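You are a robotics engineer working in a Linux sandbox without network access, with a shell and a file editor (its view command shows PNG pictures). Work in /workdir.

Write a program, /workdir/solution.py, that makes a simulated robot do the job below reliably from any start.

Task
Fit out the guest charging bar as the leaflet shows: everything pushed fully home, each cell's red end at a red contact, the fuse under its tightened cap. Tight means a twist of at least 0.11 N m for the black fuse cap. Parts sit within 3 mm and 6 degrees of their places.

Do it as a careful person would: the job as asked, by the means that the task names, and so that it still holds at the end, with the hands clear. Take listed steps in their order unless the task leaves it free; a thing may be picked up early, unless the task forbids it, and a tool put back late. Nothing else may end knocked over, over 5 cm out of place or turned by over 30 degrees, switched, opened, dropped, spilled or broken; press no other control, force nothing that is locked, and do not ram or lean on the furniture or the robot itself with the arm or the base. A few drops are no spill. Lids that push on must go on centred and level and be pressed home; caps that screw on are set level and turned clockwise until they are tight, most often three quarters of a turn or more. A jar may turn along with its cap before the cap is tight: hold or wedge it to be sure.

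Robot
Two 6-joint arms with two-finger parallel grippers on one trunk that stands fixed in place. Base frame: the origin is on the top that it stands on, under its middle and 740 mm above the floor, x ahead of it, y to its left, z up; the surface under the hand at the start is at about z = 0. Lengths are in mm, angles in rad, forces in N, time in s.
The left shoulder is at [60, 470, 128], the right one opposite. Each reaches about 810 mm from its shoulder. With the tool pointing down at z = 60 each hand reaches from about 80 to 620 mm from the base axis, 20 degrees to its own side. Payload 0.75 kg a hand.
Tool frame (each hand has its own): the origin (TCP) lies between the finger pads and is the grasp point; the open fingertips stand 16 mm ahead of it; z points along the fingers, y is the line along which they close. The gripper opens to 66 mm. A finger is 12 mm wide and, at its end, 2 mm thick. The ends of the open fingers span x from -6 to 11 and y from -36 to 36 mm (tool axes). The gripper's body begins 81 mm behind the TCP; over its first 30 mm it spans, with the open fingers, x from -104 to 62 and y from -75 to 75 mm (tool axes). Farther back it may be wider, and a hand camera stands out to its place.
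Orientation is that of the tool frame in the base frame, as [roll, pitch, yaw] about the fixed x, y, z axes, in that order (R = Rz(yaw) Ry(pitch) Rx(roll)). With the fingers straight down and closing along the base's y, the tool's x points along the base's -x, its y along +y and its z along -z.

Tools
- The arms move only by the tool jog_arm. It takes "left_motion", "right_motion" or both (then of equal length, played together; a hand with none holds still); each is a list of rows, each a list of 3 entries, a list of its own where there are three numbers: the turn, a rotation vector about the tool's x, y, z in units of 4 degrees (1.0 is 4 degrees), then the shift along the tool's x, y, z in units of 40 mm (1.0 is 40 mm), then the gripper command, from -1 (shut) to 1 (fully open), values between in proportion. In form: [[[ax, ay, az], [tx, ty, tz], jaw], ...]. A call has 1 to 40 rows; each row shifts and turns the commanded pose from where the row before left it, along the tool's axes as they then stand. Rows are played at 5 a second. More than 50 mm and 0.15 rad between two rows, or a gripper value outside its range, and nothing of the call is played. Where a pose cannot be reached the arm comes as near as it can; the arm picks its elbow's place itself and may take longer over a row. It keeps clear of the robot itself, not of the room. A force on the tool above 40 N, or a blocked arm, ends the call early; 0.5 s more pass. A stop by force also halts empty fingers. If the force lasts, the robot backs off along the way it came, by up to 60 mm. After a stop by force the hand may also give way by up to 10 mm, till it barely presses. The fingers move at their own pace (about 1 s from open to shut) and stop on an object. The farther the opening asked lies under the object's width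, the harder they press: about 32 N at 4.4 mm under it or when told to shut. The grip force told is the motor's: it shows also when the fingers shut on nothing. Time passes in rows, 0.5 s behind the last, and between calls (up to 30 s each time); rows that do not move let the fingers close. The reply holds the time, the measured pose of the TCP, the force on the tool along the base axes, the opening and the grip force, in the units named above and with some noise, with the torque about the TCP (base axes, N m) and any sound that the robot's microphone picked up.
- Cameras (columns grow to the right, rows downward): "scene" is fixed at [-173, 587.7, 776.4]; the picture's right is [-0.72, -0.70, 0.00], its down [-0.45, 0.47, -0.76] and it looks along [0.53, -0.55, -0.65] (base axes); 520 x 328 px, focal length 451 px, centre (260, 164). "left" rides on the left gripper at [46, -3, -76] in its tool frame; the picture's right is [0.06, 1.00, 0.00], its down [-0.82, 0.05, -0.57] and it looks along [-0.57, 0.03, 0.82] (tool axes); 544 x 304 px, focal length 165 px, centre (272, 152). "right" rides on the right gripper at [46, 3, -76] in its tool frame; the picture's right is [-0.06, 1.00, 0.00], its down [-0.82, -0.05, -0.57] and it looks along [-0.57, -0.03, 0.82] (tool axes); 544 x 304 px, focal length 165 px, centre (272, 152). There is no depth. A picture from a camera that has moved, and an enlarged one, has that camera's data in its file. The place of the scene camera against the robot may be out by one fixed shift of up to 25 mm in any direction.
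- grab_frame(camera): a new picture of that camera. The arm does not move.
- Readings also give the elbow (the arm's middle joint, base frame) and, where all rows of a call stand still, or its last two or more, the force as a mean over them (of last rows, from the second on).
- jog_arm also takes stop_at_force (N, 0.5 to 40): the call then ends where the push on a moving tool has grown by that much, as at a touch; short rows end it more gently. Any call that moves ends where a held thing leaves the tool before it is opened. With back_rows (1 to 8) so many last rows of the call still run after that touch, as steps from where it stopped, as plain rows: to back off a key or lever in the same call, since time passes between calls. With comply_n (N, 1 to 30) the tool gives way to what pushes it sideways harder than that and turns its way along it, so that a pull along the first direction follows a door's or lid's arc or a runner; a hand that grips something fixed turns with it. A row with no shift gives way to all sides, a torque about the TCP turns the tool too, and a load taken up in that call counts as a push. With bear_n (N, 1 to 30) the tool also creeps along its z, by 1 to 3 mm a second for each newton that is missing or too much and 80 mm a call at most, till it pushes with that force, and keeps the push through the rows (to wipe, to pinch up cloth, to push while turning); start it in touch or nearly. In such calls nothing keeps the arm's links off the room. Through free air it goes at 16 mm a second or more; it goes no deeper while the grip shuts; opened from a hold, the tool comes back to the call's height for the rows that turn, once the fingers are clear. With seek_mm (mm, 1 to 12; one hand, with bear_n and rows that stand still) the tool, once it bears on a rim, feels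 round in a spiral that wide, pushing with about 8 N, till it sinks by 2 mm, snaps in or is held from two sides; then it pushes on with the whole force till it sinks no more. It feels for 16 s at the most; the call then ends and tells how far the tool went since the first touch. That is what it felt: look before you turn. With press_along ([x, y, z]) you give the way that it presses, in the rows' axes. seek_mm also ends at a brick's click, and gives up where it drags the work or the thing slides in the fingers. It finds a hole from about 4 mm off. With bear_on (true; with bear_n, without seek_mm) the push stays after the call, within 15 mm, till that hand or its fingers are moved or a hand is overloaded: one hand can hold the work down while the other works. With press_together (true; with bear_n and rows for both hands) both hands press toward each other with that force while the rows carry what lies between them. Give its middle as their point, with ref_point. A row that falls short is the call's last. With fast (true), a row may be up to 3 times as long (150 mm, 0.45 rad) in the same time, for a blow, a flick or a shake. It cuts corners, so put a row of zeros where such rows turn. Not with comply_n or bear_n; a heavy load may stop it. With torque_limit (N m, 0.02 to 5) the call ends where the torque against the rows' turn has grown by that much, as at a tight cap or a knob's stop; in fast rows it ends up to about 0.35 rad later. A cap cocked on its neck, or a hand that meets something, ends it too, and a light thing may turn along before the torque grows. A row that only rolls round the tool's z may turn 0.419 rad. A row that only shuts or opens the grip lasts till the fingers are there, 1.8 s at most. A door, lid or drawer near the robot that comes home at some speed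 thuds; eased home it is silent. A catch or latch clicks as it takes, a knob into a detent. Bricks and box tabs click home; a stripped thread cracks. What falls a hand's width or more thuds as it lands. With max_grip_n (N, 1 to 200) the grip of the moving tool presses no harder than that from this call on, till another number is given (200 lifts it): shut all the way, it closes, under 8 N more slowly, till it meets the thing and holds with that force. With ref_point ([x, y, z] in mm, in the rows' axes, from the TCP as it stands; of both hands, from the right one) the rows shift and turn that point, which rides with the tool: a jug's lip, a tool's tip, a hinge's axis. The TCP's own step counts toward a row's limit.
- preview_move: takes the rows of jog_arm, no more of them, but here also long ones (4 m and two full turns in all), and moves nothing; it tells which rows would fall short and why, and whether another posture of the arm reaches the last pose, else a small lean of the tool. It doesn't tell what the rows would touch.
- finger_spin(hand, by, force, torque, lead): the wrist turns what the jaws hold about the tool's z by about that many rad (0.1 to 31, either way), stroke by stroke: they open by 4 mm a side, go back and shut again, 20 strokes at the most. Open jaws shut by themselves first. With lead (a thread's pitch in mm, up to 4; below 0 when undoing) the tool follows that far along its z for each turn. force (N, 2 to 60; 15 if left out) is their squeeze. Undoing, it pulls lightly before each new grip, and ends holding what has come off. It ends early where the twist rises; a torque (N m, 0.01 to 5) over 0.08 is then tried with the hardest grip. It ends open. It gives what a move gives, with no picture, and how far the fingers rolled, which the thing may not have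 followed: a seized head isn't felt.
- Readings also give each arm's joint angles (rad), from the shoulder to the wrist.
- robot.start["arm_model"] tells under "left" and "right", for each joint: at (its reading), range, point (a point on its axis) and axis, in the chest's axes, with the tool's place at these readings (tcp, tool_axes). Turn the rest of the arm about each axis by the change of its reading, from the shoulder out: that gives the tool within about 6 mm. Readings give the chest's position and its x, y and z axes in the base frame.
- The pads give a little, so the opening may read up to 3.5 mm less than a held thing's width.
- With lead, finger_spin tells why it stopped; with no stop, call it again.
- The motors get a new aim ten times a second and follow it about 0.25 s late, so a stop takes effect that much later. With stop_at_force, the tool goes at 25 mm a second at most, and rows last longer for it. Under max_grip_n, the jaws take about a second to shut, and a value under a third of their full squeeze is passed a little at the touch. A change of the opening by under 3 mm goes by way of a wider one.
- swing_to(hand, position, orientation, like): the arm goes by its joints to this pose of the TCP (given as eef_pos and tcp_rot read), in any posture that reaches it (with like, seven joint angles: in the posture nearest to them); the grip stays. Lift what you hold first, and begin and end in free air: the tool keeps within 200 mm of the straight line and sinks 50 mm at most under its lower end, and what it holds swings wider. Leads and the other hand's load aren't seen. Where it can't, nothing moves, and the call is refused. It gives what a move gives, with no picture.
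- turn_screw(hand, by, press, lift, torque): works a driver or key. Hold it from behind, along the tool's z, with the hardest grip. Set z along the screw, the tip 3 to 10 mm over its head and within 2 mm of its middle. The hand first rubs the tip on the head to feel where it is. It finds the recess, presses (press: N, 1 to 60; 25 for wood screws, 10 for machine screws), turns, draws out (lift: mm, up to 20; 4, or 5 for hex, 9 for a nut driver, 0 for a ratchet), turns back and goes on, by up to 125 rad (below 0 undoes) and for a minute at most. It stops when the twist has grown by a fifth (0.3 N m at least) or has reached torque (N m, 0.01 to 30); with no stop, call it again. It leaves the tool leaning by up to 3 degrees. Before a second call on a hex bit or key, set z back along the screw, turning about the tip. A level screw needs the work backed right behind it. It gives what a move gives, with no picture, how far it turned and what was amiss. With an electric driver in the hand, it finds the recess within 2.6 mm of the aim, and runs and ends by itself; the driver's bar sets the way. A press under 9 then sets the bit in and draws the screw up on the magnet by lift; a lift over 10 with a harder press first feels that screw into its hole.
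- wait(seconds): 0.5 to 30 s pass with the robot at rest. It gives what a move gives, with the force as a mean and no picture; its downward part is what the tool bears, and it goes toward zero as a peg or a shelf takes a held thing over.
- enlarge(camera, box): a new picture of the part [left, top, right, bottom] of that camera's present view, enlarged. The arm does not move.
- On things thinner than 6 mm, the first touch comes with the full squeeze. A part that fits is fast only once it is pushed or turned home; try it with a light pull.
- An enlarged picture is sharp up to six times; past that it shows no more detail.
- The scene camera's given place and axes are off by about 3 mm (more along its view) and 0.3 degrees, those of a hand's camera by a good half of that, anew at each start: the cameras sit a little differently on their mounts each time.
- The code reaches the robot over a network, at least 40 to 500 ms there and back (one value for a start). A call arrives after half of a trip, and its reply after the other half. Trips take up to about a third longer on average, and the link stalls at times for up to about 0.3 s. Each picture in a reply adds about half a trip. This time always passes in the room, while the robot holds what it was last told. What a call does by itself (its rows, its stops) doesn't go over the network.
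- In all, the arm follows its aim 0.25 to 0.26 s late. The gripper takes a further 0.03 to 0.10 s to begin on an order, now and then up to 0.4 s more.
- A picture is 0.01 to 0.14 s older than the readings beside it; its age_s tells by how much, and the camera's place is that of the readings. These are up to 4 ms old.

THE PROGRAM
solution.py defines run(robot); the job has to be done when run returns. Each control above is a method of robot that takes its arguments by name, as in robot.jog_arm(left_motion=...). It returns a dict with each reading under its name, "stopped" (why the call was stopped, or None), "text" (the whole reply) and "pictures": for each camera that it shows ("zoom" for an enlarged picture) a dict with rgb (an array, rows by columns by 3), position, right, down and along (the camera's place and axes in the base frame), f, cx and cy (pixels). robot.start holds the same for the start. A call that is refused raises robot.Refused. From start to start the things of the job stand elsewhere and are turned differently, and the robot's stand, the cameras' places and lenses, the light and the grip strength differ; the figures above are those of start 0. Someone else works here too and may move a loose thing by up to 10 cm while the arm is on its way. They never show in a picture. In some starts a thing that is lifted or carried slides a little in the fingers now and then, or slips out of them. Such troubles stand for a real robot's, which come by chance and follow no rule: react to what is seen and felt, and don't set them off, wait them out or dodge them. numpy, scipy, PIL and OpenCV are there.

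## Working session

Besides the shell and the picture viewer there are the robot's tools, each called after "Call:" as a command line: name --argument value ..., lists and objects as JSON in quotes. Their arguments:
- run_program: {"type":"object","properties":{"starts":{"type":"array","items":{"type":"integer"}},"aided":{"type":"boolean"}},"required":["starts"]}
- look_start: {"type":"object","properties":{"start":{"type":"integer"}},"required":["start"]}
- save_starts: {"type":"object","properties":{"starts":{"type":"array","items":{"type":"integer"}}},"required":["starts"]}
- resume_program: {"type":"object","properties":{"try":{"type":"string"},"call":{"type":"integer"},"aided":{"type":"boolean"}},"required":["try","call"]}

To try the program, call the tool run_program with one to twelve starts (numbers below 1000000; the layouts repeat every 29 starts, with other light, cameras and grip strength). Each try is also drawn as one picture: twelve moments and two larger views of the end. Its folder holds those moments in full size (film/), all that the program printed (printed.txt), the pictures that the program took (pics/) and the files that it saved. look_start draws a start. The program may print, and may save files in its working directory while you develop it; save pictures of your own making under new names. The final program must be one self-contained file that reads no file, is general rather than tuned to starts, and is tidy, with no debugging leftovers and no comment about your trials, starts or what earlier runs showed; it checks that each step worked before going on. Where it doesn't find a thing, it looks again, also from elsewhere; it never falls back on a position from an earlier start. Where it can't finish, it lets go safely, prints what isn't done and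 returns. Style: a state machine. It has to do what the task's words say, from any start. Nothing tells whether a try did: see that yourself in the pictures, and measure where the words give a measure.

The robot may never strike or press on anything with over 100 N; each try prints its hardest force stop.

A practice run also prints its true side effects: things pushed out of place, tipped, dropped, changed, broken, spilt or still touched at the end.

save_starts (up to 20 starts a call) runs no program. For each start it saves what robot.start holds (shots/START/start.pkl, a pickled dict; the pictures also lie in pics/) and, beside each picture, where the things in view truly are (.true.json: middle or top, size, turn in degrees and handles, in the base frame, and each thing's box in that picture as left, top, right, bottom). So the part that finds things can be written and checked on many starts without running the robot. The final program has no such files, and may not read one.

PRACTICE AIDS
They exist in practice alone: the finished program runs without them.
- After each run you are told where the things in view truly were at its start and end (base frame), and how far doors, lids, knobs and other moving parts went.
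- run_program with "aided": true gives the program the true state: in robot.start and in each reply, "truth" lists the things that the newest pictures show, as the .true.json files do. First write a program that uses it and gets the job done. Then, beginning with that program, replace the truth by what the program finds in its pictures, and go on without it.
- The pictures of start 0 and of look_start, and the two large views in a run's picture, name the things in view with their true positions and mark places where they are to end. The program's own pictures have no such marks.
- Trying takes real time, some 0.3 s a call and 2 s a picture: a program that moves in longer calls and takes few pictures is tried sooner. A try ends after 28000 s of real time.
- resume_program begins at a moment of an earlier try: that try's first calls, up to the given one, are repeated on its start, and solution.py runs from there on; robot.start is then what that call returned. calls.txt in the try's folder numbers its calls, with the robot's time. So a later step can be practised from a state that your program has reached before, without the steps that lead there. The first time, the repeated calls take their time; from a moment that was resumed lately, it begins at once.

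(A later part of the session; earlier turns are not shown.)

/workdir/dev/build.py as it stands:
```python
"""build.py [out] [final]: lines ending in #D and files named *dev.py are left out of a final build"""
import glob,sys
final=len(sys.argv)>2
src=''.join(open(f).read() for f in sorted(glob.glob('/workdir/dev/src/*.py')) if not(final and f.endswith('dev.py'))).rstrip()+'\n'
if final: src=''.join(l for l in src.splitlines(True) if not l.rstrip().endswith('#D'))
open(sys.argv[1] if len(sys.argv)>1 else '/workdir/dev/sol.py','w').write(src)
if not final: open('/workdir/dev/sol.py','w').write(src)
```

```bash
cd /workdir/dev; cat src/40_arm.py src/25_things.py
```

```text
# ---------------------------------------------------------------- the arms
# Joint angles are waist, shoulder, elbow, forearm roll, wrist and hand roll, signed alike on both sides.

UPPER_ARM, FOREARM, HAND = np.array([59.55, 0, 300.0]), 300.0, 199.65
JOINT_AXES = (EZ, EY, EY, EZ, EY, EZ)
LINKS = (0 * EZ, 0 * EZ, UPPER_ARM, FOREARM * EZ, 0 * EZ, 0 * EZ)
LOWEST = np.array([-2.9, -1.6, 0.4, -2.9, 0.3, -2.9])
HIGHEST = np.array([2.9, 1.17, 2.75, 2.9, 2.12, 2.9])
FRICTION = np.array([0.14, 0.45, 0.33, 0.14, 0.18, 0.14]) * DEG
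FRICTION_BY_REACH = np.array([0, 0.0011, 0, 0, 0, 0]) * DEG
DROOP_BY_REACH = np.array([0, 0.0035, 0, 0, 0, 0]) * DEG
SPRINGS = np.array([43, 265, 227, 78, 37, 10.4]) * 1000
DOWN = np.diag([-1.0, 1.0, -1.0])
OPEN = 66.0


def joint_frames(shoulder, joints):
    frames = [pose(shoulder)]
    for angle, axis, link in zip(joints, JOINT_AXES, LINKS):
        frames.append(frames[-1] @ pose(link, turn(axis * angle)))
    return frames[1:]


def forward(shoulder, joints):
    return joint_frames(shoulder, joints)[-1] @ pose(HAND * EZ)


def jacobian(shoulder, joints):
    frames = joint_frames(shoulder, joints)
    axes = np.array([frame[:3, :3] @ axis for frame, axis in zip(frames, JOINT_AXES)])
    levers = apply(frames[-1], HAND * EZ) - np.array([frame[:3, 3] for frame in frames])
    return np.hstack([np.cross(axes, levers), axes]).T


def inverse(shoulder, tools):
    """The joint angles for one pose or many; out of reach the elbow is straight, which is past LOWEST."""
    wrist = tools[..., :3, 3] - HAND * tools[..., :3, 2] - shoulder
    upper, crank, span = norm(UPPER_ARM), np.arctan2(UPPER_ARM[0], UPPER_ARM[2]), norm(wrist)
    bend = np.arccos(np.clip((span ** 2 - upper ** 2 - FOREARM ** 2) / (2 * upper * FOREARM), -1, 1))
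    waist = np.arctan2(wrist[..., 1], wrist[..., 0])
    lean = np.arctan2(norm(wrist[..., :2]), wrist[..., 2]) - np.arctan2(FOREARM * np.sin(bend), upper + FOREARM * np.cos(bend))
    rest = Rotation.from_euler("ZY", np.stack([waist, lean + bend], -1)).inv().as_matrix() @ tools[..., :3, :3]
    return np.stack([waist, lean - crank, bend + crank, np.arctan2(rest[..., 1, 2], rest[..., 0, 2]),
                     np.arccos(np.clip(rest[..., 2, 2], -1, 1)), np.arctan2(rest[..., 2, 1], -rest[..., 2, 0])], -1)


def leeway(joints):
    """How far the joints stay from their limits; negative for a pose out of reach."""
    return np.minimum(joints - LOWEST, HIGHEST - joints).min(-1)


def camera_of(picture):
    return pose(picture["position"], axes_from(picture["along"], picture["down"]))


class Arm:
    """One arm. Poses are true poses of the tool, except those called read or commanded."""

    def __init__(self, robot, side):
        self.robot, self.side, self.sign = robot, side, 1 if side == "left" else -1
        start = self.reply = robot.start
        self.shoulder = np.add(start["chest position"], start["arm_model"][side]["point"][1])
        self.read = self.commanded = self.read_pose()
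        self.lens = start["pictures"][side]
        self.mount = self.told_mount = inv(self.read) @ camera_of(self.lens)
        self.offsets, self.stand, self.sag = np.zeros(6), np.zeros(3), np.zeros(6)
        self.white = np.array([215.0, 205.0, 180.0])
        self.jaw, self.heard = 1.0, ""

    def read_pose(self):
        turned = Rotation.from_euler("xyz", self.reply[self.side + "_tcp_rot"])
        return pose(self.reply[self.side + "_eef_pos"], turned.as_matrix())

    @property
    def joints(self):
        return inverse(self.shoulder, self.read)

    @property
    def tool(self):
        return self.tool_at(self.joints)

    @property
    def opening(self):
        return self.reply[self.side + "_gripper_width"]

    def tool_at(self, joints):
        return forward(self.shoulder + self.stand, joints + self.offsets)

    def joints_for(self, tools):
        return inverse(self.shoulder + self.stand, tools) - self.offsets

    def call(self, control, **arguments):
        self.reply = getattr(self.robot, control)(**arguments)
        self.read = self.read_pose()
        self.heard += str(self.reply.get("heard") or "")
        return self.reply

    def forget_command(self):
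        self.commanded, self.sag = self.read, np.zeros(6)

    def play(self, commands, **options):
        """Command these poses in turn. Returns why the robot stopped early, if it did."""
        rows = []
        for command in commands:
            start, whole = self.commanded, gap(command, self.commanded)
            count = int(max(norm(whole[:3]) / 48, norm(whole[3:]) / 0.145)) + 1
            for k in range(count):
                step = inv(self.commanded) @ nudged(start, whole * (k + 1) / count)
                rows.append([(rotvec_of(step) / (4 * DEG)).round(5).tolist(), (step[:3, 3] / 40).round(5).tolist(), self.jaw])
                self.commanded = self.commanded @ step
            self.commanded = command
        for first in range(0, len(rows), 40):
            stopped = self.call("jog_arm", **{self.side + "_motion": rows[first:first + 40]}, **options)["stopped"]
            if stopped:
                self.forget_command()
                return stopped
        return None

    def swing(self, route, pace=36.0):
        """Go through these joint angles in free air."""
        joints, commands = inverse(self.shoulder, self.commanded), []
        for goal in np.array(route) + self.sag:
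            trial = [forward(self.shoulder, q) for q in np.linspace(joints, goal, 9)]
            steps = np.array([gap(b, a) for a, b in zip(trial, trial[1:])])
            count = int(8 * max(norm(steps[:, :3]).max() / pace, norm(steps[:, 3:]).max() / 0.135)) + 1
            commands += [forward(self.shoulder, q) for q in np.linspace(joints, goal, count + 1)[1:]]
            joints = goal
        stopped = self.play(commands + commands[-1:])
        if np.abs(self.joints - joints).max() > 3.5 * DEG:
            self.forget_command()
        return stopped

    def glide(self, goal, pace=8.0, push=None, rest=1, **options):
        """Go straight to a pose, each joint's command leading by what its friction takes up.

        A push (force, point) is built up on the way by bending the joints' springs."""
        start, whole = self.tool, gap(goal, self.tool)
        count = int(max(norm(whole[:3]), 300 * norm(whole[3:])) / pace) + 2
        shares = np.sin(np.linspace(0, np.pi / 2, count + 1))
        path = self.joints_for(np.array([nudged(start, whole * share) for share in shares]))
        reach = norm(goal[:2, 3] - self.shoulder[:2])
        ways = np.clip(np.diff(path, axis=0) / np.diff(shares)[:, None] / (0.05 * DEG), -1, 1)
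        commands = path[1:] + self.sag - DROOP_BY_REACH * (reach - 290) + ways * (FRICTION + FRICTION_BY_REACH * reach)
        if push is not None:
            force, point = push
            wrench = np.r_[force, np.cross(point - goal[:3, 3], force)]
            commands += shares[1:, None] * (wrench @ jacobian(self.shoulder, path[-1] + self.offsets)) / SPRINGS
        commands = [forward(self.shoulder, joints) for joints in commands]
        stopped = self.play(commands + commands[-1:] * rest, **options)
        if push is None and not stopped:
            gain = np.where(np.abs(path[-1] - path[0]) > 0.6 * DEG, 0.8, 0.4)
            self.sag += np.clip(gain * (path[-1] - self.joints), -DEG, DEG)
        return stopped

    def miss(self, goal, point):
        """By how much a point that rides with the tool, given where it is at the goal, falls short of that."""
        return point - apply(self.tool @ inv(goal), point)

    def settle(self, goal, point, tolerance, tries=4):
        """Glide to a pose till a point that rides with the tool is there within the tolerance, sideways."""
        for _ in range(tries):
            if self.glide(goal):
                return False
            if norm(self.miss(goal, point) * (1, 1, 0.4)) < tolerance:
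                return True
        return False

    def roll(self, angle, **options):
        """Turn the hand about its own axis."""
        count = int(abs(angle) / 0.14) + 1
        return self.play([self.commanded @ spin(angle * k / count) for k in [*range(1, count + 1), count]], **options)

    @property
    def twist(self):
        """The torque against the hand's clockwise roll, in N m."""
        return -float(self.read[:3, 2] @ self.reply[self.side + "_ft_torque"])

    def set_jaw(self, opening, **options):
        self.jaw = float(np.clip(2 * opening / OPEN - 1, -1, 1))
        return self.play([self.commanded] * 2, **options)

    def view_from(self, tool, opening=None, picture=None):
        covers = fingers(inv(self.mount), self.opening if opening is None else opening)
        return View(picture or self.lens, tool @ self.mount, self.white, covers)

    def photograph(self, points):
        """An enlarged picture that takes in these points, as far as the camera sees them."""
        whole = self.view_from(self.tool)
        pixels = np.clip(whole.project(points)[0], 0, whole.size)
        half = whole.size / 2 * np.clip((np.ptp(pixels, axis=0) / whole.size).max(), 1 / 6, 1)
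        middle = np.clip((pixels.min(0) + pixels.max(0)) / 2, half, whole.size - half)
        frame = np.rint(np.r_[middle - half, middle + half]).astype(int).tolist()
        reply = self.robot.enlarge(camera=self.side, box=frame)
        picture = reply["pictures"]["zoom"]
        picture["n"] = D.n  #D
        self.read = camera_of(picture) @ inv(self.told_mount)
        self.heard += str(reply.get("heard") or "")
        return self.view_from(self.tool, picture=picture)


# ---------------------------------------------------------------- the things
# A part's frame has its origin where it is seated, z up and x along the line of its pins.

PLATE_TOP, PITCH, HOLDER_Y, HOLDER_TOP = 40.0, 88.0, -240.0, 47.2
BLOCK_TOP = 24.0
ALONG_X, ALONG_Y = turn(EY * 90 * DEG), turn(EX * 90 * DEG)

FINGER = Shape([
    Solid(np.vstack([rectangle(11.5, 2, 16, 2.75, 1), [[20, 4.5, -38], [20, 19, -38]], rectangle(45, 16.5, -55, -2.5, 14.75)])),
    Solid(np.array([[x, y, z] for y in (4.5, 23)
                    for x, z in ((19, -39), (27, -44), (31, -53), (24, -62), (24, -81), (-25, -81), (-25, -55))]))])
FINGER_MIRRORED = Shape([Solid(solid.points * (1, -1, 1)) for solid in FINGER.solids])


def fingers(tool, opening):
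    """The two fingers as (shape, pose)."""
    return [(FINGER, tool @ pose(EY * opening / 2)), (FINGER_MIRRORED, tool @ pose(-EY * opening / 2))]


def bar_shape():
    """The bar, from the table under its middle socket, with y away from the fuse holder."""
    sockets = PITCH * np.arange(-2, 3)
    solids = [Solid(box(83.6, (y - 41.65, y + 41.65), (PLATE_TOP - 3.6, PLATE_TOP), 1.8), "white", 1.0, LIGHT_INSIDE)
              for y in sockets]
    solids += [Solid(box(90, (-277, 222), (0, PLATE_TOP - 4)), weight=0),
               Solid(lathe([(7.3, PLATE_TOP - 4), (7.3, HOLDER_TOP - 0.1)], y=HOLDER_Y), weight=0),
               Solid(box(24, (-299, 244), (0, 7)), weight=0), Solid(box((45, 75), (-266, -246), (0, 22)), weight=0)]
    marks = [Mark(circle(24.66, PLATE_TOP, y=y, count=72), (EZ,), DARK_LINE, 1.5) for y in sockets]
    marks += [Mark(circle(2.65, PLATE_TOP, y=y + pin), (EZ,), DARK_INSIDE, 2.0) for y in sockets for pin in (-9.5, 9.5)]
    return Shape(solids, marks + [Mark(circle(7.55, HOLDER_TOP, y=HOLDER_Y), (EZ,), LIGHT_INSIDE, 2.0)])


def round_pins():
    return [Solid(lathe([(2, 0), (2, -17), (1.4, -18.5), (0.3, -19)], x=x, count=12), weight=0.5) for x in (-9.5, 9.5)]


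def usb_plug():
    return [Solid(box(12, 4.5, (-9, 0)))]


def usb_charger_shape(colour):
    port = Mark(rectangle(14.1, 6.4, 40), (EZ,), LIGHT_LINE, 2.0) if colour == "black" \
        else Mark(rectangle(13.3, 5.7, 40), (EZ,), DARK_INSIDE, 2.0)
    return Shape([Solid(box(38, 26, (0, 40), 4), colour)] + round_pins(), [port])


def adaptor_shape():
    slots = [Mark(rectangle(3.4, 8.5, 28, x=x), (EZ,), LIGHT_LINE, 1.5) for x in (-6.35, 6.35)]
    return Shape([Solid(box(38, 36, (0, 28), 4), "red")] + round_pins(), slots)


def flat_pin_shape():
    pins = [Solid(box((x - 0.75, x + 0.75), 6.3, (-16, 0)), weight=0.5) for x in (-6.35, 6.35)]
    return Shape([Solid(box(28, 28, (0, 30), 4), "blue")] + pins, [Mark(rectangle(12.2, 5, 30), (EZ,), DARK_INSIDE, 2.0)])


def blank_shape():
    return Shape([Solid(lathe([(18, 0), (18, 2.5)]), "green"), Solid(box(26, 5, (0.5, 19), 2), "green")] + round_pins(),
                 [rim(18, 2.5, weight=0.4)])


def cell_charger_shape():
    solids = [Solid(box(62, 50, (0, 24), 3.2), "grey")] + round_pins()
    for y in (-12.5, 12.5):
        solids += [Solid(box((26.3, 29.1), (y - 6, y + 6), (24, 37.6)), "red", 1.5),
                   Solid(box((-29.1, -26.3), (y - 6, y + 6), (24, 37.6)), weight=0.5)]
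        for xs in ((14.3, 20.2), (-20.2, -14.3)):
            solids += [Solid(box(xs, (y + near, y + far), (24, top)), "black", 0.7, DARK_INSIDE)
                       for near, far, top in ((7.65, 10.1, 33), (-10.1, -7.65, 33), (-10.1, 10.1, 26))]
    return Shape(solids)


def night_light_shape():
    bulb = lathe([(7, 20), (12.6, 27.6), (14, 36), (9.8, 45.7), (3.9, 49.6), (0.2, 50)])
    return Shape([Solid(bulb, "yellow"), Solid(box(20, 12, (0, 20), 2), "white")] + usb_plug())


def fan_shape():
    marks = [rim(21, 6 * side, side, 0.5, ALONG_Y) for side in (-1, 1)]
    marks += [Mark(circle(18.8, 6 * side) @ ALONG_Y.T, (ALONG_Y @ EZ * side,), STEP, 0.4) for side in (-1, 1)]
    for mark in marks:
        mark.points = mark.points + 49.2 * EZ
    head = lathe([(21, -6), (21, 6)]) @ ALONG_Y.T + 49.2 * EZ
    return Shape([Solid(head, "teal"), Solid(box(20, 12, (0, 29.7), 2), "teal")] + usb_plug(), marks)


def cell_shape():
    """A cell from its middle, with z toward the red end."""
    return Shape([Solid(lathe([(7, -24.9), (7.18, -24.7), (7.18, 14.2)]), "purple"),
                  Solid(lathe([(7.18, 14.2), (7.18, 23.85), (7, 24.05)]), "red"), Solid(lathe([(3.1, 24), (3.1, 25.25)]), weight=0)],
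                 [Mark(circle(5.75, -25.25), (-EZ,), STEP, 1.5), Mark(circle(3.1, 25.25), (EZ,))])


def cap_shape():
    return Shape([Solid(lathe([(11.85, 0), (11.85, 22)]), "black"), Solid(lathe([(11.5, 22), (11, 26)]), "black")],
                 [rim(11, 26, weight=0.3), Mark(circle(8, 0), (-EZ,), DARK_INSIDE)])


def fuse_shape():
    bands = [Mark(circle(3.15, z), (circle(1, 0),)) for z in (6.3, 25.7)]
    return Shape([Solid(lathe([(3.1, 0), (3.1, 32)]))], [rim(3.1, 32, weight=0.5), rim(3.1, 0, -1, 0.5)] + bands)


def leaflet_shape():
    face = np.array([(-97, 210, 1), (-97, -210, 1), (53, -210, 265), (53, 210, 265)], float)
    outward = unit(np.cross(face[1] - face[0], face[2] - face[1]))
    return Shape([Solid(np.vstack([face - 0.3 * outward, [(97, 210, 0), (97, -210, 0)]]), weight=0)],
                 [Mark(face, (outward,), LIGHT_INSIDE)])


def block_shape():
    """The block in which parts are kept, with the cradles for the cells."""
    cradles = [Solid(box((x + 7.65 * side, x + 10.4 * side), (y - 3, y + 3), (BLOCK_TOP, 35)), weight=0)
               for x, y, side in itertools.product((12, 50), (-162.3, -127.7), (-1, 1))]
    return Shape([Solid(box(136, 450, (3, BLOCK_TOP)), "wood"), Solid(box(136, 450, (0, 3)), weight=0)] + cradles)


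BAR, BLOCK, LEAFLET = bar_shape(), block_shape(), leaflet_shape()
TRUNK = Shape([Solid(lathe([(radius, 0), (radius, top)], count=8)) for radius, top in ((56, 45), (45, 95), (28, 600))])
```

```bash
cd /workdir/dev; cat src/60_scene.py; cat src/12_dev.py
```

```text
# ---------------------------------------------------------------- the parts and their grips

PAD_X = 2.75
AROUND = range(0, 180, 15)


@dataclass
class Grip:
    """The tool's pose in a part's frame, the width between the fingers, how little it is liked, and whether it can seat the part."""
    tool: np.ndarray
    width: float
    cost: float
    seats: bool = False

    def variants(self):
        """The grip itself, and shifted or turned so little that the pads still hold."""
        pads = pose((PAD_X, 0, 12))
        for roll, yaw, shift in itertools.product((0, 9, -9, 18, -18), (0, 10, -10), (0, 2.5, -2.5)):
            change = pose(shift * EX, turn(np.array([roll, 0, yaw]) * DEG))
            yield Grip(self.tool @ pads @ change @ inv(pads), self.width + (abs(roll) > 10),
                       self.cost + (roll / 10) ** 2 + (yaw / 10) ** 2 + abs(shift) / 4)

    @property
    def tilt(self):
        """The fingers' angle to the part's z; positive with the camera on the side of the pins."""
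        return np.arctan2(-self.tool[2, 0], -self.tool[2, 2])


def grips_across(bearings, width, height, beyond=6.0, cost=0.0, tilts=range(-130, 131, 10), pad=PAD_X, seats=True):
    """Grips that close on a point of the part's z axis, with the fingertips reaching somewhat beyond it."""
    grips = []
    for bearing, side, tilt in itertools.product(bearings, (1, -1), tilts):
        closing = turn(EZ * bearing * DEG) @ EX * side
        axes = axes_from(turn(-closing * tilt * DEG) @ -EZ, closing)
        grips.append(Grip(pose(height * EZ, axes) @ pose((-pad, 0, beyond - 16)), width, cost, seats))
    return grips


def grips_lengthwise(shape, beyond):
    """Grips from end to end, to get a part out of a narrow place."""
    return [Grip(pose(shape.centre, axes_from(way, side * EZ)) @ pose((-PAD_X, 0, beyond - 16)), shape.high[2] - shape.low[2], 2.0)
            for way in circle(1, 0, count=24) for side in (1, -1)]


@dataclass(eq=False)
class Part:
    """A part, its seat on its host or on the bar, and what is known of it so far."""
    name: str
    shape: Shape
    folds: int                  # how often it looks alike in a turn about its z; 0 is always
    patch: tuple                # the colour and size by which it is spotted
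    grips: list
    rests: list                 # the ways up, in its own axes, in which it can be set on the table
    slot: np.ndarray            # its pose in the block when it is kept there
    seat: np.ndarray
    entry: float                # its height over the seat where the two first meet
    play: float                 # how far aside it may be there and still go in
    host: "Part" = None
    fitting: str = "plug"
    best_tilt: float = 0.0      # the grip's tilt that shows the camera best how it meets its seat
    least_support: float = 0.3  # what a close look must show of its edges
    frame: np.ndarray = None
    seated: bool = False
    setbacks: int = 0
    stopovers: int = 0
    failures: list = field(default_factory=list)    # poses of the tool at which a grip did not serve
    ruled_out: list = field(default_factory=list)   # places where a close look did not show it

    def __post_init__(self):
        self.grips = [grip for grip in self.grips
                      if self.shape.distance(apply(grip.tool, both_fingers(INNER_FACE, grip.width))).min() > 0]

    def templates(self):
        return Templates(self.shape, self.folds)

    @property
    def middle(self):
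        return apply(self.frame, self.shape.centre)

    def rule_out(self):
        """Forget the part's pose, and look for it elsewhere first."""
        self.ruled_out, self.frame = self.ruled_out[-3:] + [self.middle * (1, 1, 0) + 25 * EZ], None

    def nearest_alike(self, frame, other):
        """Of the poses that look like the first, the one nearest to the other."""
        between = frame[:3, :3].T @ other[:3, :3]
        angle = np.arctan2(between[1, 0] - between[0, 1], between[0, 0] + between[1, 1])
        return frame @ spin(round(angle * self.folds / (2 * np.pi)) * 2 * np.pi / self.folds if self.folds else angle)

    def turned(self, frame, axes):
        """The pose turned about the middle of the part's body, along its own axes."""
        body = self.shape.solids[0].points.mean(0) if self.folds else self.shape.centre
        return frame @ pose(body, axes) @ pose(-body)

    def squared(self, frame):
        """The nearest pose that stands or lies flat."""
        upward = frame[2, :3]
        sides = np.eye(3) if self.folds else np.array([EZ, unit(upward * (1, 1, 0))])
        side = sides[np.argmax(np.abs(sides @ upward))]
        return self.turned(frame, turn_between(side * np.sign(side @ upward), upward))

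    def mistakable(self, frame):
        """Poses that have nearly the same outline."""
        quarters = [EX * 2] + ([EZ, 2 * EZ, EX, -EX, EY, -EY] if self.folds else [])
        return [self.turned(frame, turn(quarter * np.pi / 2)) for quarter in quarters]


def leaflet_parts():
    """The parts in the order of the leaflet."""
    def socket(number):
        return pose((0, (3 - number) * PITCH, PLATE_TOP)) @ spin(90 * DEG)

    def slot(x, y):
        return pose((x, y, BLOCK_TOP)) @ spin(90 * DEG)

    def box_grips(length, width, heights, beyond=6.0):
        return [grip for k, height in enumerate(heights) for bearing, size, cost in ((0, length, 0), (90, width, 0.2))
                for grip in grips_across([bearing], size, height, beyond, cost + 0.2 * k)]

    grips = grips_across(AROUND, 6.3, 27, 3.5, tilts=range(-40, 41, 10)) \
        + grips_across(AROUND, 6.3, 23, -1.8, 1.0, (-50, 50)) + grips_across(AROUND, 6.3, 16, 2.3, 1.0, (-90, 90))
    fuse = Part("fuse", fuse_shape(), 0, ("white", 9), grips, [EX], pose((0, -205, 4)), pose((0, HOLDER_Y, 29)), 18, 0.8, fitting="drop")

    grips = grips_across(AROUND, 24, 16, tilts=[0], pad=0) \
        + grips_across(AROUND, 24, 13, 4, 0.5, (-135, -90, -45, -30, -15, 15, 30, 45, 90, 135))
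    cap = Part("fuse cap", cap_shape(), 0, ("black", 24), grips, [EZ, EX], None, pose((0, HOLDER_Y, 40)), 8, 0.8,
               fitting="screw", least_support=0.38)

    grips = grips_across([90], 5, 12) + grips_across([0], 26, 13.5, 3, 1.2) + grips_across([0], 36, 1.25, 4, 2.0, seats=False)
    blank = Part("green blanking plug", blank_shape(), 2, ("green", 30), grips, [EZ], slot(-30, -140), socket(5), 19, 1.5)

    grips = grips_across([90], 50, 13)
    silver = Part("silver battery charger", cell_charger_shape(), 1, ("red", 9), grips, [EZ], slot(-30, -50), socket(4), 19, 1.5)

    grips = grips_across(AROUND, 14.4, 0, 4, tilts=(-120, -105, -90, -75, -60, 60, 75, 90, 105, 120)) \
        + [grip for along in (-16, -7, 7, 16) for grip in grips_across(AROUND, 14.4, along, 4, 0.5, (-90, 90))] \
        + grips_lengthwise(cell_shape(), 3)
    cells = [Part("purple cell", cell_shape(), 0, ("purple", 20), grips, [EX], None, pose((0, y, 33.2), ALONG_X), 11.6, 1.1, silver, "cell")
             for y in (-12.5, 12.5)]

    grips = box_grips(38, 36, (15, 20))
    red = Part("red travel adaptor", adaptor_shape(), 2, ("red", 36), grips, [EX, EY, EZ], slot(-30, 40), socket(3), 19, 1.5)

    grips = box_grips(38, 26, (22, 30))
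    black, white = (Part(colour + " USB charger", usb_charger_shape(colour), 2, (colour, 34), grips, [EX, EY], slot(-30, y),
                         socket(number), 19, 1.5, least_support=0.48) for colour, y, number in (("black", 115, 2), ("white", 190, 1)))

    grips = box_grips(28, 28, (16, 22))
    blue = Part("blue flat-pin charger", flat_pin_shape(), 2, ("blue", 28), grips, [EX, EY], slot(38, -5), pose(28 * EZ), 16, 1.0, red,
                best_tilt=20 * DEG)

    grips = grips_across([90], 12, 16) + grips_across([0], 20, 11, 3) + grips_across([0], 42, 49, 3, 1.5)
    fan = Part("teal mini fan", fan_shape(), 2, ("teal", 28), grips, [EY], slot(38, 75), pose(40 * EZ), 9, 0.6, black, best_tilt=35 * DEG)

    grips = box_grips(20, 12, (10,), 3) + grips_across(range(0, 180, 30), 28, 35.5, 5, 0.8) + grips_lengthwise(night_light_shape(), 4)
    light = Part("yellow night light", night_light_shape(), 2, ("yellow", 26), grips, [unit((0, 1, 0.26))], slot(38, 155), pose(40 * EZ),
                 9, 0.6, white, best_tilt=35 * DEG)
    return [fuse, cap, blank, silver, *cells, red, black, white, blue, fan, light]


# ---------------------------------------------------------------- the room

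def edge_points(corners, spacing):
    """Points along a closed polygon."""
    return np.vstack([np.linspace(a, b, int(norm(b - a) / spacing) + 2)[:-1] for a, b in zip(corners, np.roll(corners, -1, 0))])


def finger_points():
    sections = [(16, -3, 8.5, 0, 2), (-38, -20, 20, 4.5, 19), (-55, -25, 31, 4.5, 23), (-81, -25, 25, 4.5, 23)]
    rings = []
    for z in (16, 12, 7, 1, -6, -14, -23, -33, -44, -55, -68):
        low, high, inner, outer = (np.interp(-z, [-s[0] for s in sections], [s[k] for s in sections]) for k in range(1, 5))
        rings.append(edge_points(rectangle(high - low, outer - inner, z, (low + high) / 2, (inner + outer) / 2), 8 - z / 8))
    return np.vstack(rings)


def body_points():
    half = [(62, 25), (32, 75), (-35, 75), (-104, 28)]
    outline = np.array([(x, y, 0.0) for x, y in half + [(x, -y) for x, y in half[::-1]]])
    rings = [edge_points(outline * size, 14) - 80 * EZ for size in (0.2, 0.4, 0.6, 0.8, 1)]
    rings += [edge_points(outline, 18) - z * EZ for z in (100, 125)]
    return np.vstack(rings + [circle(12, -72, 46, count=6), lathe([(55, -155), (45, -190), (40, -230)], count=10)])


FINGER_POINTS, BODY_POINTS = finger_points(), body_points()
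FINGER_TIP = FINGER_POINTS[FINGER_POINTS[:, 2] > 10]
INNER_FACE = np.array([(x, 0.2 + 0.03 * back, 16 - back) for back in range(0, 55, 3)
                       for x in np.linspace(-3 - 0.33 * back, 8.5 + 0.23 * back, 7)])


def both_fingers(points, opening):
    one = points + EY * opening / 2
    return np.vstack([one, one * (1, -1, 1)])


def clearance(points, things, enough=25.0):
    """The least distance of the points from the table and the things, up to enough."""
    least = min(points[:, 2].min(), enough)
    low, high = points.min(0), points.max(0)
    for shape, frame in things:
        middle = apply(frame, shape.centre)
        if norm(np.clip(middle, low, high) - middle) < shape.radius + least:
            local = (points - frame[:3, 3]) @ frame[:3, :3]
            near = np.maximum(shape.low - local, local - shape.high).max(1) < least
            if near.any():
                least = min(least, float(shape.distance(local[near]).min()))
    return least


class Scene:
    """Where everything is believed to be."""

    def __init__(self):
        self.bar = self.block = None
        self.leaflets, self.clutter = [], []
        self.parts = leaflet_parts()

    @property
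    def loose(self):
        return [part for part in self.parts if not part.seated]

    def things(self, *without):
        """All but some parts or shapes, as (shape, pose)."""
        fixed = [(BAR, self.bar), (BLOCK, self.block), (TRUNK, np.eye(4))] + [(LEAFLET, frame) for frame in self.leaflets]
        fixed += [(shape, np.eye(4)) for shape in self.clutter]
        loose = [(part.shape, part.frame) for part in self.parts if part not in without]
        return [(shape, frame) for shape, frame in fixed + loose if frame is not None and shape not in without]

    def base_of(self, part):
        """What the part is seated on, as (shape, pose)."""
        return (BAR, self.bar) if part.host is None else (part.host.shape, part.host.frame)

    def seat_of(self, part):
        return self.base_of(part)[1] @ part.seat

    def places_of(self, part):
        """The poses in which the part reaches into something else."""
        return [base @ place for base, place in ((self.base_of(part)[1], part.seat), (self.block, part.slot))
                if base is not None and place is not None]


import pickle, time
np.set_printoptions(precision=2, suppress=True, linewidth=250)
def ps(T): return None if T is None else np.r_[T[:3, 3], Rotation.from_matrix(T[:3, :3]).as_euler('xyz') / DEG].round(1)
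def dg(g): return np.r_[g[:3], g[3:] / DEG].round(1)
class Dev:
    n = 0; clock = 0; f = None; job = None
    def begin(s, robot):
        s.r = robot; s.start = robot.start; s.Refused = robot.Refused; s.f = open('log.txt', 'w'); s.p = open('rec.pkl', 'wb')
        s.old = None
        if robot.start['clock'] > 1:
            import sys, glob; sys.path.insert(0, '/workdir/dev'); import rec
            d, n = open('/workdir/dev/resume.txt').read().split(); L = rec.load('/workdir/runs/' + d)
            s.start = L[0][2]; s.old = [x[2] for x in L if x[0] == 'put' and x[1] == int(n) and x[2][0] == 'state'][-1]; s.log('resumed', d, s.old[1:3])
        pickle.dump(('start', {}, s.start), s.p)
        return s
    def resume(s, J, state):
        if s.old is None: return state
        restore(J, s.old[3]); J.part = J.scene.parts[s.old[2]]; J.part.setbacks = 0; J.surveys = 1
        for a in J.rig.arms: a.reply = s.r.start; a.read = a.read_pose()
        return State.CHOOSE
    def log(s, *a):
        if s.f: print(f'[{s.n} {s.clock:.0f}s]', *(f'{x:.2f}' if isinstance(x, (float, np.floating)) else ' '.join(str(x).split()) for x in a), file=s.f, flush=True)
    def put(s, *a):
        if s.f: pickle.dump(('put', s.n, a), s.p); s.p.flush()
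    def world(s):
        sc = s.job.scene
        return dict(bar=sc.bar, block=sc.block, leaflets=sc.leaflets, clutter=[c.points for c in sc.clutter],
                    parts=[(p.frame, p.seated, p.setbacks, p.failures, p.ruled_out) for p in sc.parts],
                    arms=[{k: getattr(a, k) for k in ('offsets', 'stand', 'mount', 'told_mount', 'white', 'sag', 'commanded', 'read', 'jaw')} for a in s.job.rig.arms])
    def state(s, state):
        p = s.job.part
        s.log('==', state.name, p and p.name, f'cpu {time.process_time():.0f}'); s.put('state', state.name, p and s.job.scene.parts.index(p), s.world())
    def views(s, tag, views, *items):
        if s.f:
            ps_ = s.job.scene.parts
            s.put('views', tag, [(v.picture['n'], v.f, v.centre, v.camera, v.white, [c[1] for c in v.covers]) for v in views],
                  [(ps_.index(p) if isinstance(p, Part) else p, T) for p, T in items])
    def __getattr__(s, name):
        fn = getattr(s.r, name)
        def w(**k):
            r = fn(**k); s.n += 1; s.clock = r.get('clock', s.clock)
            if r.get('truth'): s.truth = r['truth']
            if r.get('heard'): s.log('HEARD', r['heard'])
            if r.get('stopped'): s.log('STOPPED', r['stopped'])
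            pickle.dump((name, k, {a: b for a, b in r.items() if a != 'pictures'}), s.p); s.p.flush(); return r
        return w
D = Dev()


def restore(J, W):
    sc = J.scene; sc.bar, sc.block, sc.leaflets = W['bar'], W['block'], W['leaflets']; sc.clutter = [Shape([Solid(p)]) for p in W['clutter']]
    for p, w in zip(sc.parts, W['parts']): p.frame, p.seated, p.setbacks, p.failures, p.ruled_out = w
    for a, w in zip(J.rig.arms, W['arms']): a.__dict__.update(w)
```

```bash
cd /workdir; awk '/LOCATE yellow/{f=1} f' runs/021_start24/log.txt | cut -c1-220 | head -90
```

```text
[450 833s] == LOCATE yellow night light cpu 90
[454 839s] located [466.5 38.8 11.8 72.2 -75.1 28.2] [0.78 0.78 0.78] 1.00 moved [ 2.1 -1.2 -1.3 -18.3 83.6 -6.7]
[454 839s] == PLAN yellow night light cpu 93
[454 839s] leg left w 59.00 tilt -90.00 tool [464.4 18.9 24.2 178.2 -16.3 1.8] goal [139.1 74.4 11.1 72.2 -75.1 -88.5] False
[454 839s] == APPROACH yellow night light cpu 94
[458 856s] near [-1. 1.8 -1.1 0.3 1. 0.4] 0.76 0.77 175.05 1.00
[460 858s] near [ 0.4 -0.1 -0.4 0.1 0.3 0.1] 0.76 0.74 170.46 1.00
[460 858s] == GRIP yellow night light cpu 94
[463 863s] miss 18 [ 0.35 -0.3 0.54] [0.5, -1.2, -6.1]
[466 867s] miss 0 [-1.21 1.06 -2.48] [6.3, -7.2, -2.1]
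[467 869s] opening 58.40 of 59.00 miss [-2.14 1.29 -2. ] 8.10
[468 870s] opening 57.80 of 59.00 miss [-1.64 1.76 -2.25] 26.90
[468 870s] == CARRY yellow night light cpu 94
[469 872s] == SET_DOWN yellow night light cpu 94
[471 881s] slid [-1.6 0.1 1.2 0.1 0.4 -0.4] 1.01
[471 881s] in hand [-1.6 0.1 1.2 0.1 0.2 -0.4] 0.72 164.36
[475 890s] == CHOOSE yellow night light cpu 96
[475 890s] == LOCATE yellow night light cpu 96
[479 894s] located [139.9 73.9 13.1 -73.3 74.8 90.2] [0.72 0.72 0.72] 1.00 moved [ 0.7 0. 1.3 0.6 0.1 -0.3]
[479 894s] == PLAN yellow night light cpu 98
[479 894s] SETBACK no grip reaches it
[479 894s] == RECOVER yellow night light cpu 99
[479 894s] == CHOOSE yellow night light cpu 99
[479 894s] == LOCATE yellow night light cpu 99
[483 904s] located [140.6 74. 12.5 73.1 -74.5 -89.6] [0.72 0.72 0.72] 1.00 moved [ 0.7 0.1 -0.5 0.4 0.1 -0.1]
[483 904s] == PLAN yellow night light cpu 102
[483 904s] leg left w 28 tilt 60.00 tool [101. 91.3 21.7 132.6 -16.5 5.7] goal [232. 145.5 80. 0. 0. 89.8] True
[483 904s] == APPROACH yellow night light cpu 102
[486 917s] near [ 0.9 -0.3 0.5 -0.1 0.1 -0.3] 0.69 0.68 182.56 0.97
[488 919s] near [-0.1 -0.4 -0.6 0.1 0.1 -0.3] 0.69 0.70 182.19 0.99
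[488 919s] == GRIP yellow night light cpu 103
[490 923s] miss 18 [-0.69 -0.71 -0. ] [-2.6, -8.8, -6.8]
[493 927s] STOPPED stopped in row 2 (left hand): the force on the tool passed its limit at 40 N (the readings are from after the stop); the commanded pose is now the measured one
[493 927s] miss 0 [-1.29 0.09 -5.03] [0.3, 0.7, 0.0]
[493 927s] SETBACK the fingers met something
[493 927s] == RECOVER yellow night light cpu 103
[494 929s] == CHOOSE yellow night light cpu 103
[494 929s] == LOCATE yellow night light cpu 103
[498 935s] located [141.4 74.5 12.3 74.2 -74.7 -90.6] [0.71 0.71 0.71] 1.00 moved [ 0. 1.2 -0.1 -0.2 -0.5 0.7]
[498 935s] == PLAN yellow night light cpu 106
[498 935s] leg left w 28 tilt 60.00 tool [101.8 91.8 21.2 132.3 -16.8 5.8] goal [232. 145.5 80. 0. 0. 89.8] True
[498 935s] == APPROACH yellow night light cpu 106
[501 945s] near [ 0.1 -0.7 0.6 -0.2 0.4 -0.4] 0.68 0.68 182.01 0.96
[503 947s] near [-0.2 -0.3 -0.5 0.2 0.2 -0.4] 0.68 0.70 182.17 0.97
[503 947s] == GRIP yellow night light cpu 107
[504 949s] miss 18 [-0.81 -0.02 0.7 ] [-1.0, 6.8, 4.1]
[507 953s] miss 0 [-0.8 2.77 -4.47] [1.3, 8.0, 20.4]
[507 953s] SETBACK the fingers met something
[507 953s] == RECOVER yellow night light cpu 107
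[508 956s] == CHOOSE yellow night light cpu 107
[508 956s] == LOCATE yellow night light cpu 107
[512 962s] located [142.9 73.3 11.9 74.1 -74.7 -89.2] [0.72 0.72 0.71] 1.00 moved [ 1.6 -0.1 -0.4 0.1 -0.6 2.2]
[512 962s] == PLAN yellow night light cpu 110
[512 962s] leg left w 28 tilt 60.00 tool [102.8 89.7 20.8 132.3 -16.8 7.3] goal [232. 145.5 80. 0. 0. 89.8] True
[512 962s] == APPROACH yellow night light cpu 110
[515 972s] near [-0.8 -0.1 0.8 -0.4 0.5 -0.4] 0.68 0.68 182.77 0.97
[517 974s] near [-0.1 -0.4 -0.4 0.3 0.2 -0.4] 0.68 0.70 181.83 0.99
[517 974s] == GRIP yellow night light cpu 110
[520 978s] miss 18 [ 0.9 -0.22 0.77] [-2.6, -9.7, -8.0]
[523 982s] miss 0 [ 0.18 2.27 -4.37] [-2.7, 15.1, 18.3]
[523 982s] SETBACK the fingers met something
[523 982s] == RECOVER yellow night light cpu 110
[524 985s] == CHOOSE yellow night light cpu 110
[524 985s] == LOCATE yellow night light cpu 110
[528 990s] located [143.4 72.8 12.1 -74.3 74.7 92. ] [0.7 0.7 0.7] 1.00 moved [ 1.5 -0. -0.2 0.1 -0.7 2.2]
[528 990s] == PLAN yellow night light cpu 114
[528 990s] leg left w 28 tilt 60.00 tool [103. 88.2 20.9 132.2 -16.8 8.6] goal [232. 145.5 80. 0. 0. -90.2] True
[528 990s] == APPROACH yellow night light cpu 114
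[531 1001s] near [-1.1 -0.2 0.8 -0.3 0.6 -0.5] 0.67 0.67 181.60 0.97
[533 1003s] near [-0. -0.5 -0.5 0.1 0.3 -0.4] 0.67 0.70 182.87 0.98
[533 1003s] == GRIP yellow night light cpu 114
[535 1006s] miss 18 [ 1.2 -0.03 -0.39] [1.6, 4.7, 4.9]
[538 1010s] STOPPED stopped in row 2 (left hand): the force on the tool passed its limit at 43 N (the readings are from after the stop); the commanded pose is now the measured one
[538 1010s] miss 0 [ 1.25 1.58 -4.81] [0.0, 0.4, -1.9]
[538 1010s] SETBACK the fingers met something
[538 1010s] == RECOVER yellow night light cpu 115
[539 1013s] == CHOOSE yellow night light cpu 115
[539 1013s] == LOCATE yellow night light cpu 115
[543 1018s] located [143.8 72. 12.1 73.2 -75.2 -86.3] [0.7 0.7 0.7] 1.00 moved [ 1.4 -0.2 -0.3 -0.3 -0.6 1.6]
[543 1018s] == PLAN yellow night light cpu 118
[543 1018s] leg left w 28 tilt 60.00 tool [103.3 87. 21. 131.8 -16.5 9.4] goal [232. 145.5 80. 0. 0. 89.8] True
[543 1018s] == APPROACH yellow night light cpu 118
[546 1028s] near [-1. -0. 0.7 -0.2 0.4 -0.4] 0.68 0.67 181.87 0.98
[548 1030s] near [-0.2 -0.6 -0.4 0.7 0. -0.3] 0.68 0.70 182.77 1.00
[548 1030s] == GRIP yellow night light cpu 118
[549 1032s] miss 18 [-0.34 0.38 -0.97] [-1.1, 8.3, 2.7]
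[552 1036s] miss 0 [ 0.81 3.02 -4.2 ] [0.4, 6.8, 18.3]
[552 1036s] SETBACK the fingers met something
[552 1036s] == RECOVER yellow night light cpu 118
[553 1039s] == CHOOSE yellow night light cpu 118
```

```bash
cd /workdir/dev; cat why.py; cat dv.py; python3 build.py; python3 why.py 24 11 479
```

```text
"""why.py run partindex [call] : why grips fail"""
from t_plan import *
s=sys.argv[1]; k=int(sys.argv[2]); J=job_at(s,int(sys.argv[3])) if sys.argv[3:] else scene_of(s); sc=J.scene; p=sc.parts[k]
for q in sc.parts[:k]: q.frame,q.seated=sc.seat_of(q),True
th=sc.things(p); names={BAR:'bar',BLOCK:'block',LEAFLET:'leaf',TRUNK:'trunk',**{q.shape:q.name[:5] for q in sc.parts}}
def worst(P): return min([(round(float(P[:,2].min()),1),'table')]+[(round(clearance(P+0,[t],30),1) if clearance(P,[t],30)<P[:,2].min() else 99,names.get(t[0],'clut')) for t in th])
print(s,p.name,ps(p.frame),'bar',sc.bar[:2,3],'block',sc.block[:2,3],'leaf',[l[:2,3].round() for l in sc.leaflets],len(p.grips),sorted({g.width for g in p.grips})); R=[]
for g in p.grips:
    T=p.frame@g.tool; sl=np.arccos(-T[2,2])/DEG
    if sl>75: continue
    rc=min(float(reach_cost(a,T[None],LIFT)[0]) for a in J.rig.arms); op=min(g.width+6,66)
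    b=worst(apply(T,np.vstack([BODY_POINTS,BODY_POINTS[::3]-BACK*EZ]))); f=worst(apply(T,both_fingers(FINGER_POINTS,op)))
    R.append((min(b[0]-5,f[0])-(30 if rc==np.inf else 0),f'w{g.width:.0f} t{g.tilt/DEG:.0f} slant {sl:.0f} reach {rc:.1f} body {b} fing {f} toolx {T[:3,0].round(1)}'))
for r in sorted(R)[::-1][:5]: print('  ',r[1])
import os; os.environ['OPENBLAS_NUM_THREADS']='1'
import warnings; warnings.simplefilter("ignore")
import sys,pickle,glob,time,json; sys.path.insert(0,'/workdir/dev')
from sol import *
np.set_printoptions(precision=2,suppress=True,linewidth=200)
def cam_of(p): 
    R=np.array([p['right'],p['down'],p['along']]).T; u,_,vt=np.linalg.svd(R); return pose(p['position'],u@vt)
def tool_of(r,h): return pose(r[h+'_eef_pos'],Rotation.from_euler('xyz',r[h+'_tcp_rot']).as_matrix())
def draw(view,items,scale=1,gamma=0.7,text='',others=(),crop=None):
    im=(255*(view.rgb[...,::-1]/255.)**gamma).astype('uint8'); im=cv2.resize(im,None,fx=scale,fy=scale,interpolation=cv2.INTER_CUBIC)
    for shape,T in items:
        eye=apply(inv(T),view.camera[:3,3]); px=norm(np.clip(eye,shape.low,shape.high)-eye)/view.f
        P=apply(T,shape.outline(eye,max(px*4/scale,0.2)).points); P=P[view.shows(P,others)]
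        for u in (view.project(P)[0]+0.5)*scale-0.5: cv2.circle(im,(int(round(u[0]*8)),int(round(u[1]*8))),5,(255,255,0) if shape.solids[0].colour not in('teal','blue','green') else (255,0,255),-1,cv2.LINE_AA,3)
    if crop is not None:
        c=(view.project(apply(items[0][1],items[0][0].centre))[0]*scale); im=cv2.getRectSubPix(im,(crop,crop),(float(int(c[0]))+.5,float(int(c[1]))+.5))
    cv2.putText(im,text,(3,14),0,0.45,(0,255,255),1,cv2.LINE_AA)
    return im
def sheet(ims,cols=3,out='/tmp/m.jpg'):
    h=max(i.shape[0] for i in ims);w=max(i.shape[1] for i in ims); M=np.zeros((h*((len(ims)+cols-1)//cols),w*cols,3),'uint8')
    for k,i in enumerate(ims): M[k//cols*h:k//cols*h+i.shape[0],k%cols*w:k%cols*w+i.shape[1]]=i
    cv2.imwrite(out,M,[1,92])
def ps(T): return np.r_[T[:3,3],Rotation.from_matrix(T[:3,:3]).as_euler('xyz')/DEG]
def dg(g): return np.r_[g[:3],g[3:]/DEG]
def fit_dims(build,P,free,items,rounds=4,reach=0.8,sig=1.0):
    """items: list of [views, T, prior|None]; bundle-adjust the named dimensions."""
    from scipy.spatial import cKDTree
    P=dict(P)
    for it in range(rounds):
        S=build(**P); pieces=S.solids+S.marks
        dS=[]
        for k in free:
            S2=build(**{**P,k:P[k]+0.01}); dS.append([(b.points-a.points)/0.01 for a,b in zip(pieces,S2.solids+S2.marks)])
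        n=len(free); H=np.eye(n)/sig**2; g=np.zeros(n); sup=[]
        for item in items:
            views,T,prior=item[:3]
            f=fit_shape(views,S,T,[reach*1.5,reach],prior); item[1]=T=f.frame; sup.append(f.support)
            A=np.zeros((6+n,6+n)); b=np.zeros(6+n); A[:6,:6]+=np.eye(6)*1e-3
            if prior is not None: A[:6,:6]+=prior[1]; b[:6]+=prior[1]@gap(prior[0],T)
            for v in views:
                sc=Scan(v,S,T,reach)
                if sc.count<6: continue
                off,m=sc.match(np.zeros(sc.count),sc.reach*0.6); J=np.zeros((sc.count,n)); pull=sc.jacobian[:,:3]@T[:3,:3]
                for o in np.unique(sc.line.owners):
                    r=np.flatnonzero(sc.line.owners==o); V=pieces[o].points
                    d=V[None]-sc.line.points[r][:,None]; t=(d*sc.line.tangents[r][:,None]).sum(-1); e=norm(d-t[...,None]*sc.line.tangents[r][:,None])
                    i=np.argmin(e+1e3*(t>0),1); j=np.argmin(e+1e3*(t<=0),1); a=np.arange(len(r)); w=(-t[a,i]/(t[a,j]-t[a,i]+1e-9))[:,None]
                    for k in range(n): J[r,k]=((dS[k][o][i]*(1-w)+dS[k][o][j]*w)*pull[r]).sum(1)
                R=np.hstack([sc.jacobian,J]); w=m*np.maximum(sc.weights,0.5); A+=R.T@(R*w[:,None]); b+=R.T@(off*w)
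            K=A[6:,:6]@np.linalg.inv(A[:6,:6]); H+=A[6:,6:]-K@A[:6,6:]; g+=b[6:]-K@b[:6]
        d=np.linalg.solve(H,g); sd=np.sqrt(np.diag(np.linalg.inv(H)))
        for k,x in zip(free,d): P[k]+=x
    print(' '.join(f'{k}={P[k]:.2f}({s:.2f})' for k,s in zip(free,sd)),'sup',np.array(sup) if len(sup)<16 else np.percentile(sup,[0,25,50,100]))
    return P
def views_of(d):
    import rec
    out=[]
    for x in rec.load(d):
        if x[0]=='put' and x[2][0]=='view':
            _,tag,pic,cam,white,cov,tool,op,items=x[2]
            v=View(pic,cam,white,list(zip((FINGER,FINGER_MIRRORED),cov))); v.tag,v.n,v.tool,v.op,v.items=tag,x[1],tool,op,items; out.append(v)
    return out
def survey_of(s):
    d=sorted(glob.glob(f'/workdir/runs/*_start{s}/survey.pkl'))[-1]; D=pickle.load(open(d,'rb')); out=[]
    for tag,side,tool,pic,op in D['views']:
        _,_,mount,white=D['arms'][side]; v=View(pic,tool@mount,white,fingers(inv(mount),op)); v.tag=tag; v.side=side; out.append(v)
    return D,out
def truth_of(s):
    out={}
    for c in ('scene','left','right'):
        for t in json.load(open(f'/workdir/shots/{s%29}/pics/000_{c}.true.json'))['things']: out[(t['name'],round(t['centre'][0]/10))]=t
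    return list(out.values())
TN={'fuse':'ceramic fuse','fuse cap':'black fuse cap'}
def rundir(s): return sorted(glob.glob(f'/workdir/runs/*_start{s}'))[-1] if '_' not in str(s) else '/workdir/runs/'+s
@functools.cache
def picfiles(s):
    import rec
    L=[x for x in rec.load(rundir(s)) if x[0]!='put']
    return dict(zip([k for k,x in enumerate(L) if x[0]=='enlarge'][::-1],sorted(glob.glob(rundir(s)+'/pics/*_zoom.png'),key=lambda f:-int(os.path.basename(f).split('_')[0]))))
@functools.cache
def puts(s):
    import rec
    return [(x[1],)+x[2] for x in rec.load(rundir(s)) if x[0]=='put']
def mkviews(s,vs):
    out=[]
    for n,f,c,cam,white,cov in vs:
        rgb=cv2.imread(picfiles(s)[n])[...,::-1].copy()
        out.append(View(dict(rgb=rgb,f=f,cx=c[0]+.5,cy=c[1]+.5,n=n),cam,white,list(zip((FINGER,FINGER_MIRRORED),cov))))
    return out
class Fake: Refused=KeyError
def job_at(s,n):
    """the Job as it was at the last state change up to call n"""
    import rec
    L=rec.load(rundir(s)); r=Fake(); r.start=L[0][2]; J=Job(r)
    _,name,k,W=[x[2] for x in L if x[0]=='put' and x[2][0]=='state' and x[1]<=n][-1]
    restore(J,W); J.part=J.scene.parts[k]; return J
24 yellow night light [139.89  73.86  13.08 -73.32  74.84  90.18] bar [231.39 -30.53] block [379.2  -39.19] leaf [array([581., -60.]), array([ 574., -641.]), array([577., 578.])] 414 [12, 20, 28, np.float64(59.0)]
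   w59 t-180 slant 4 reach 0.0 body (17.7, 'teal ') fing (8.0, 'table') toolx [-0.3 -1.   0. ]
   w59 t-180 slant 4 reach 0.0 body (17.1, 'teal ') fing (8.0, 'table') toolx [ 0.3  1.  -0. ]
   w59 t-180 slant 16 reach 0.0 body (17.3, 'teal ') fing (6.7, 'table') toolx [ 0.2  0.9 -0.3]
   w59 t-180 slant 15 reach 0.0 body (17.5, 'trunk') fing (6.7, 'table') toolx [-0.3 -0.9 -0.3]
   w59 t-180 slant 16 reach 0.0 body (11.5, 'white') fing (6.7, 'table') toolx [-0.2 -0.9  0.3]
```

```bash
cd /workdir; for s in 14 17; do echo "--- $s"; grep -n -B14 -A8 "slipped" runs/021_start$s/log.txt | cut -c1-230; done
```

```text
--- 14
152-[176 449s] == LOCATE silver battery charger cpu 36
153-[180 459s] located [351.6 -90.8 24.5 -0.1 -0. 89.7] [0.72 0.72 0.72] 1.00 moved [ 1.8 0.1 0.9 0. -0.1 0.1]
154-[180 459s] == PLAN silver battery charger cpu 46
155-[180 459s] leg right w 50 tilt -0.00 tool [ 351.6 -88.1 47.5 -179.9 0. -90.3] goal [ 231.5 -120.2 40. 0. 0. 89.6] True
156-[180 459s] == APPROACH silver battery charger cpu 46
157-[183 475s] near [-0.4 -0.6 -0.5 0. -0.4 -0.1] 0.73 0.75 572.54 0.97
158-[185 478s] near [-0.1 0. 0.1 -0. -0. -0. ] 0.73 0.72 573.15 0.98
159-[185 478s] == GRIP silver battery charger cpu 46
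160-[188 485s] miss 18 [ 0.3 0.38 -0.08] [-3.0, -3.0, -6.5]
161-[189 487s] miss 0 [ 0.51 -0.45 -0.8 ] [1.3, 4.0, 5.0]
162-[190 489s] opening 49.90 of 50 miss [ 0.09 -0.04 0. ] 4.60
163-[191 491s] opening 49.00 of 50 miss [ 0.09 -0.04 0. ] 30.80
164-[191 491s] == CARRY silver battery charger cpu 46
165-[192 493s] STOPPED stopped in row 8 (right hand): the held thing left the tool; the commanded pose is now the measured one
166:[192 493s] SETBACK it slipped out of the fingers
167-[192 493s] == RECOVER silver battery charger cpu 46
168-[194 499s] == CHOOSE silver battery charger cpu 46
169-[194 499s] == LOCATE silver battery charger cpu 46
170-[198 504s] located [351.2 -91.5 24.6 -0. -0. 89.2] [0.11 0.72 0. ] 1.00 moved [ 0.5 -0.4 -39.5 -0.1 0.5 -0.1]
171-[198 504s] == PLAN silver battery charger cpu 52
172-[198 504s] leg right w 50 tilt -0.00 tool [ 351.2 -88.7 47.6 -180. 0. -90.8] goal [ 231.5 -120.2 40. 0. 0. 89.6] True
173-[198 504s] == APPROACH silver battery charger cpu 52
174-[201 514s] near [-0.3 -0.6 -0.2 0. -0.3 0. ] 0.72 0.74 578.19 0.98
--- 17
152-[176 419s] == LOCATE silver battery charger cpu 39
153-[180 426s] located [402.5 -37.9 23.8 0.1 -0.1 90.1] [0.67 0.67 0.67] 1.00 moved [-1.1 0.1 0.4 0.1 0.1 -0. ]
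154-[180 426s] == PLAN silver battery charger cpu 48
155-[180 426s] leg right w 50 tilt -0.00 tool [ 402.6 -40.7 46.7 -179.9 -0.1 90.1] goal [285.8 -68.3 40. 0. 0. 90.1] True
156-[180 426s] == APPROACH silver battery charger cpu 48
157-[183 443s] near [ 2. -0.2 -0.1 -0.1 0.1 -0. ] 0.67 0.66 566.24 0.97
158-[185 446s] near [-0.2 -0. -0. -0.1 -0.1 -0. ] 0.67 0.67 554.90 0.97
159-[185 446s] == GRIP silver battery charger cpu 49
160-[188 452s] miss 18 [ 0.51 -0.71 -1.11] [3.4, 3.3, 4.1]
161-[191 457s] miss 0 [-1.28 -2.48 -0.87] [11.0, 13.1, -1.8]
162-[192 459s] opening 49.80 of 50 miss [ 0.33 -3.62 -1.7 ] 5.80
163-[193 460s] opening 49.00 of 50 miss [ 0.42 -3.52 -1.91] 30.90
164-[193 460s] == CARRY silver battery charger cpu 49
165-[194 463s] STOPPED stopped in row 9 (right hand): the held thing left the tool; the commanded pose is now the measured one
166:[194 463s] SETBACK it slipped out of the fingers
167-[194 463s] == RECOVER silver battery charger cpu 49
168-[196 468s] == CHOOSE silver battery charger cpu 49
169-[196 468s] == LOCATE silver battery charger cpu 49
170-[200 472s] located [404.3 -44.7 72.6 179.7 26.2 -0.4] [0.16 0.24 0.18] 0.65 moved [ 1.2 -5.9 6.8 -113.1 -112.6 27. ]
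171-[200 472s] == SEARCH silver battery charger cpu 56
172-[204 485s] searched [404.8 -39.2 23.5 -0. 0. 89.8] 0.69 0.70
173-[204 485s] SETBACK it was not where it had been
174-[204 485s] == RECOVER silver battery charger cpu 56
```

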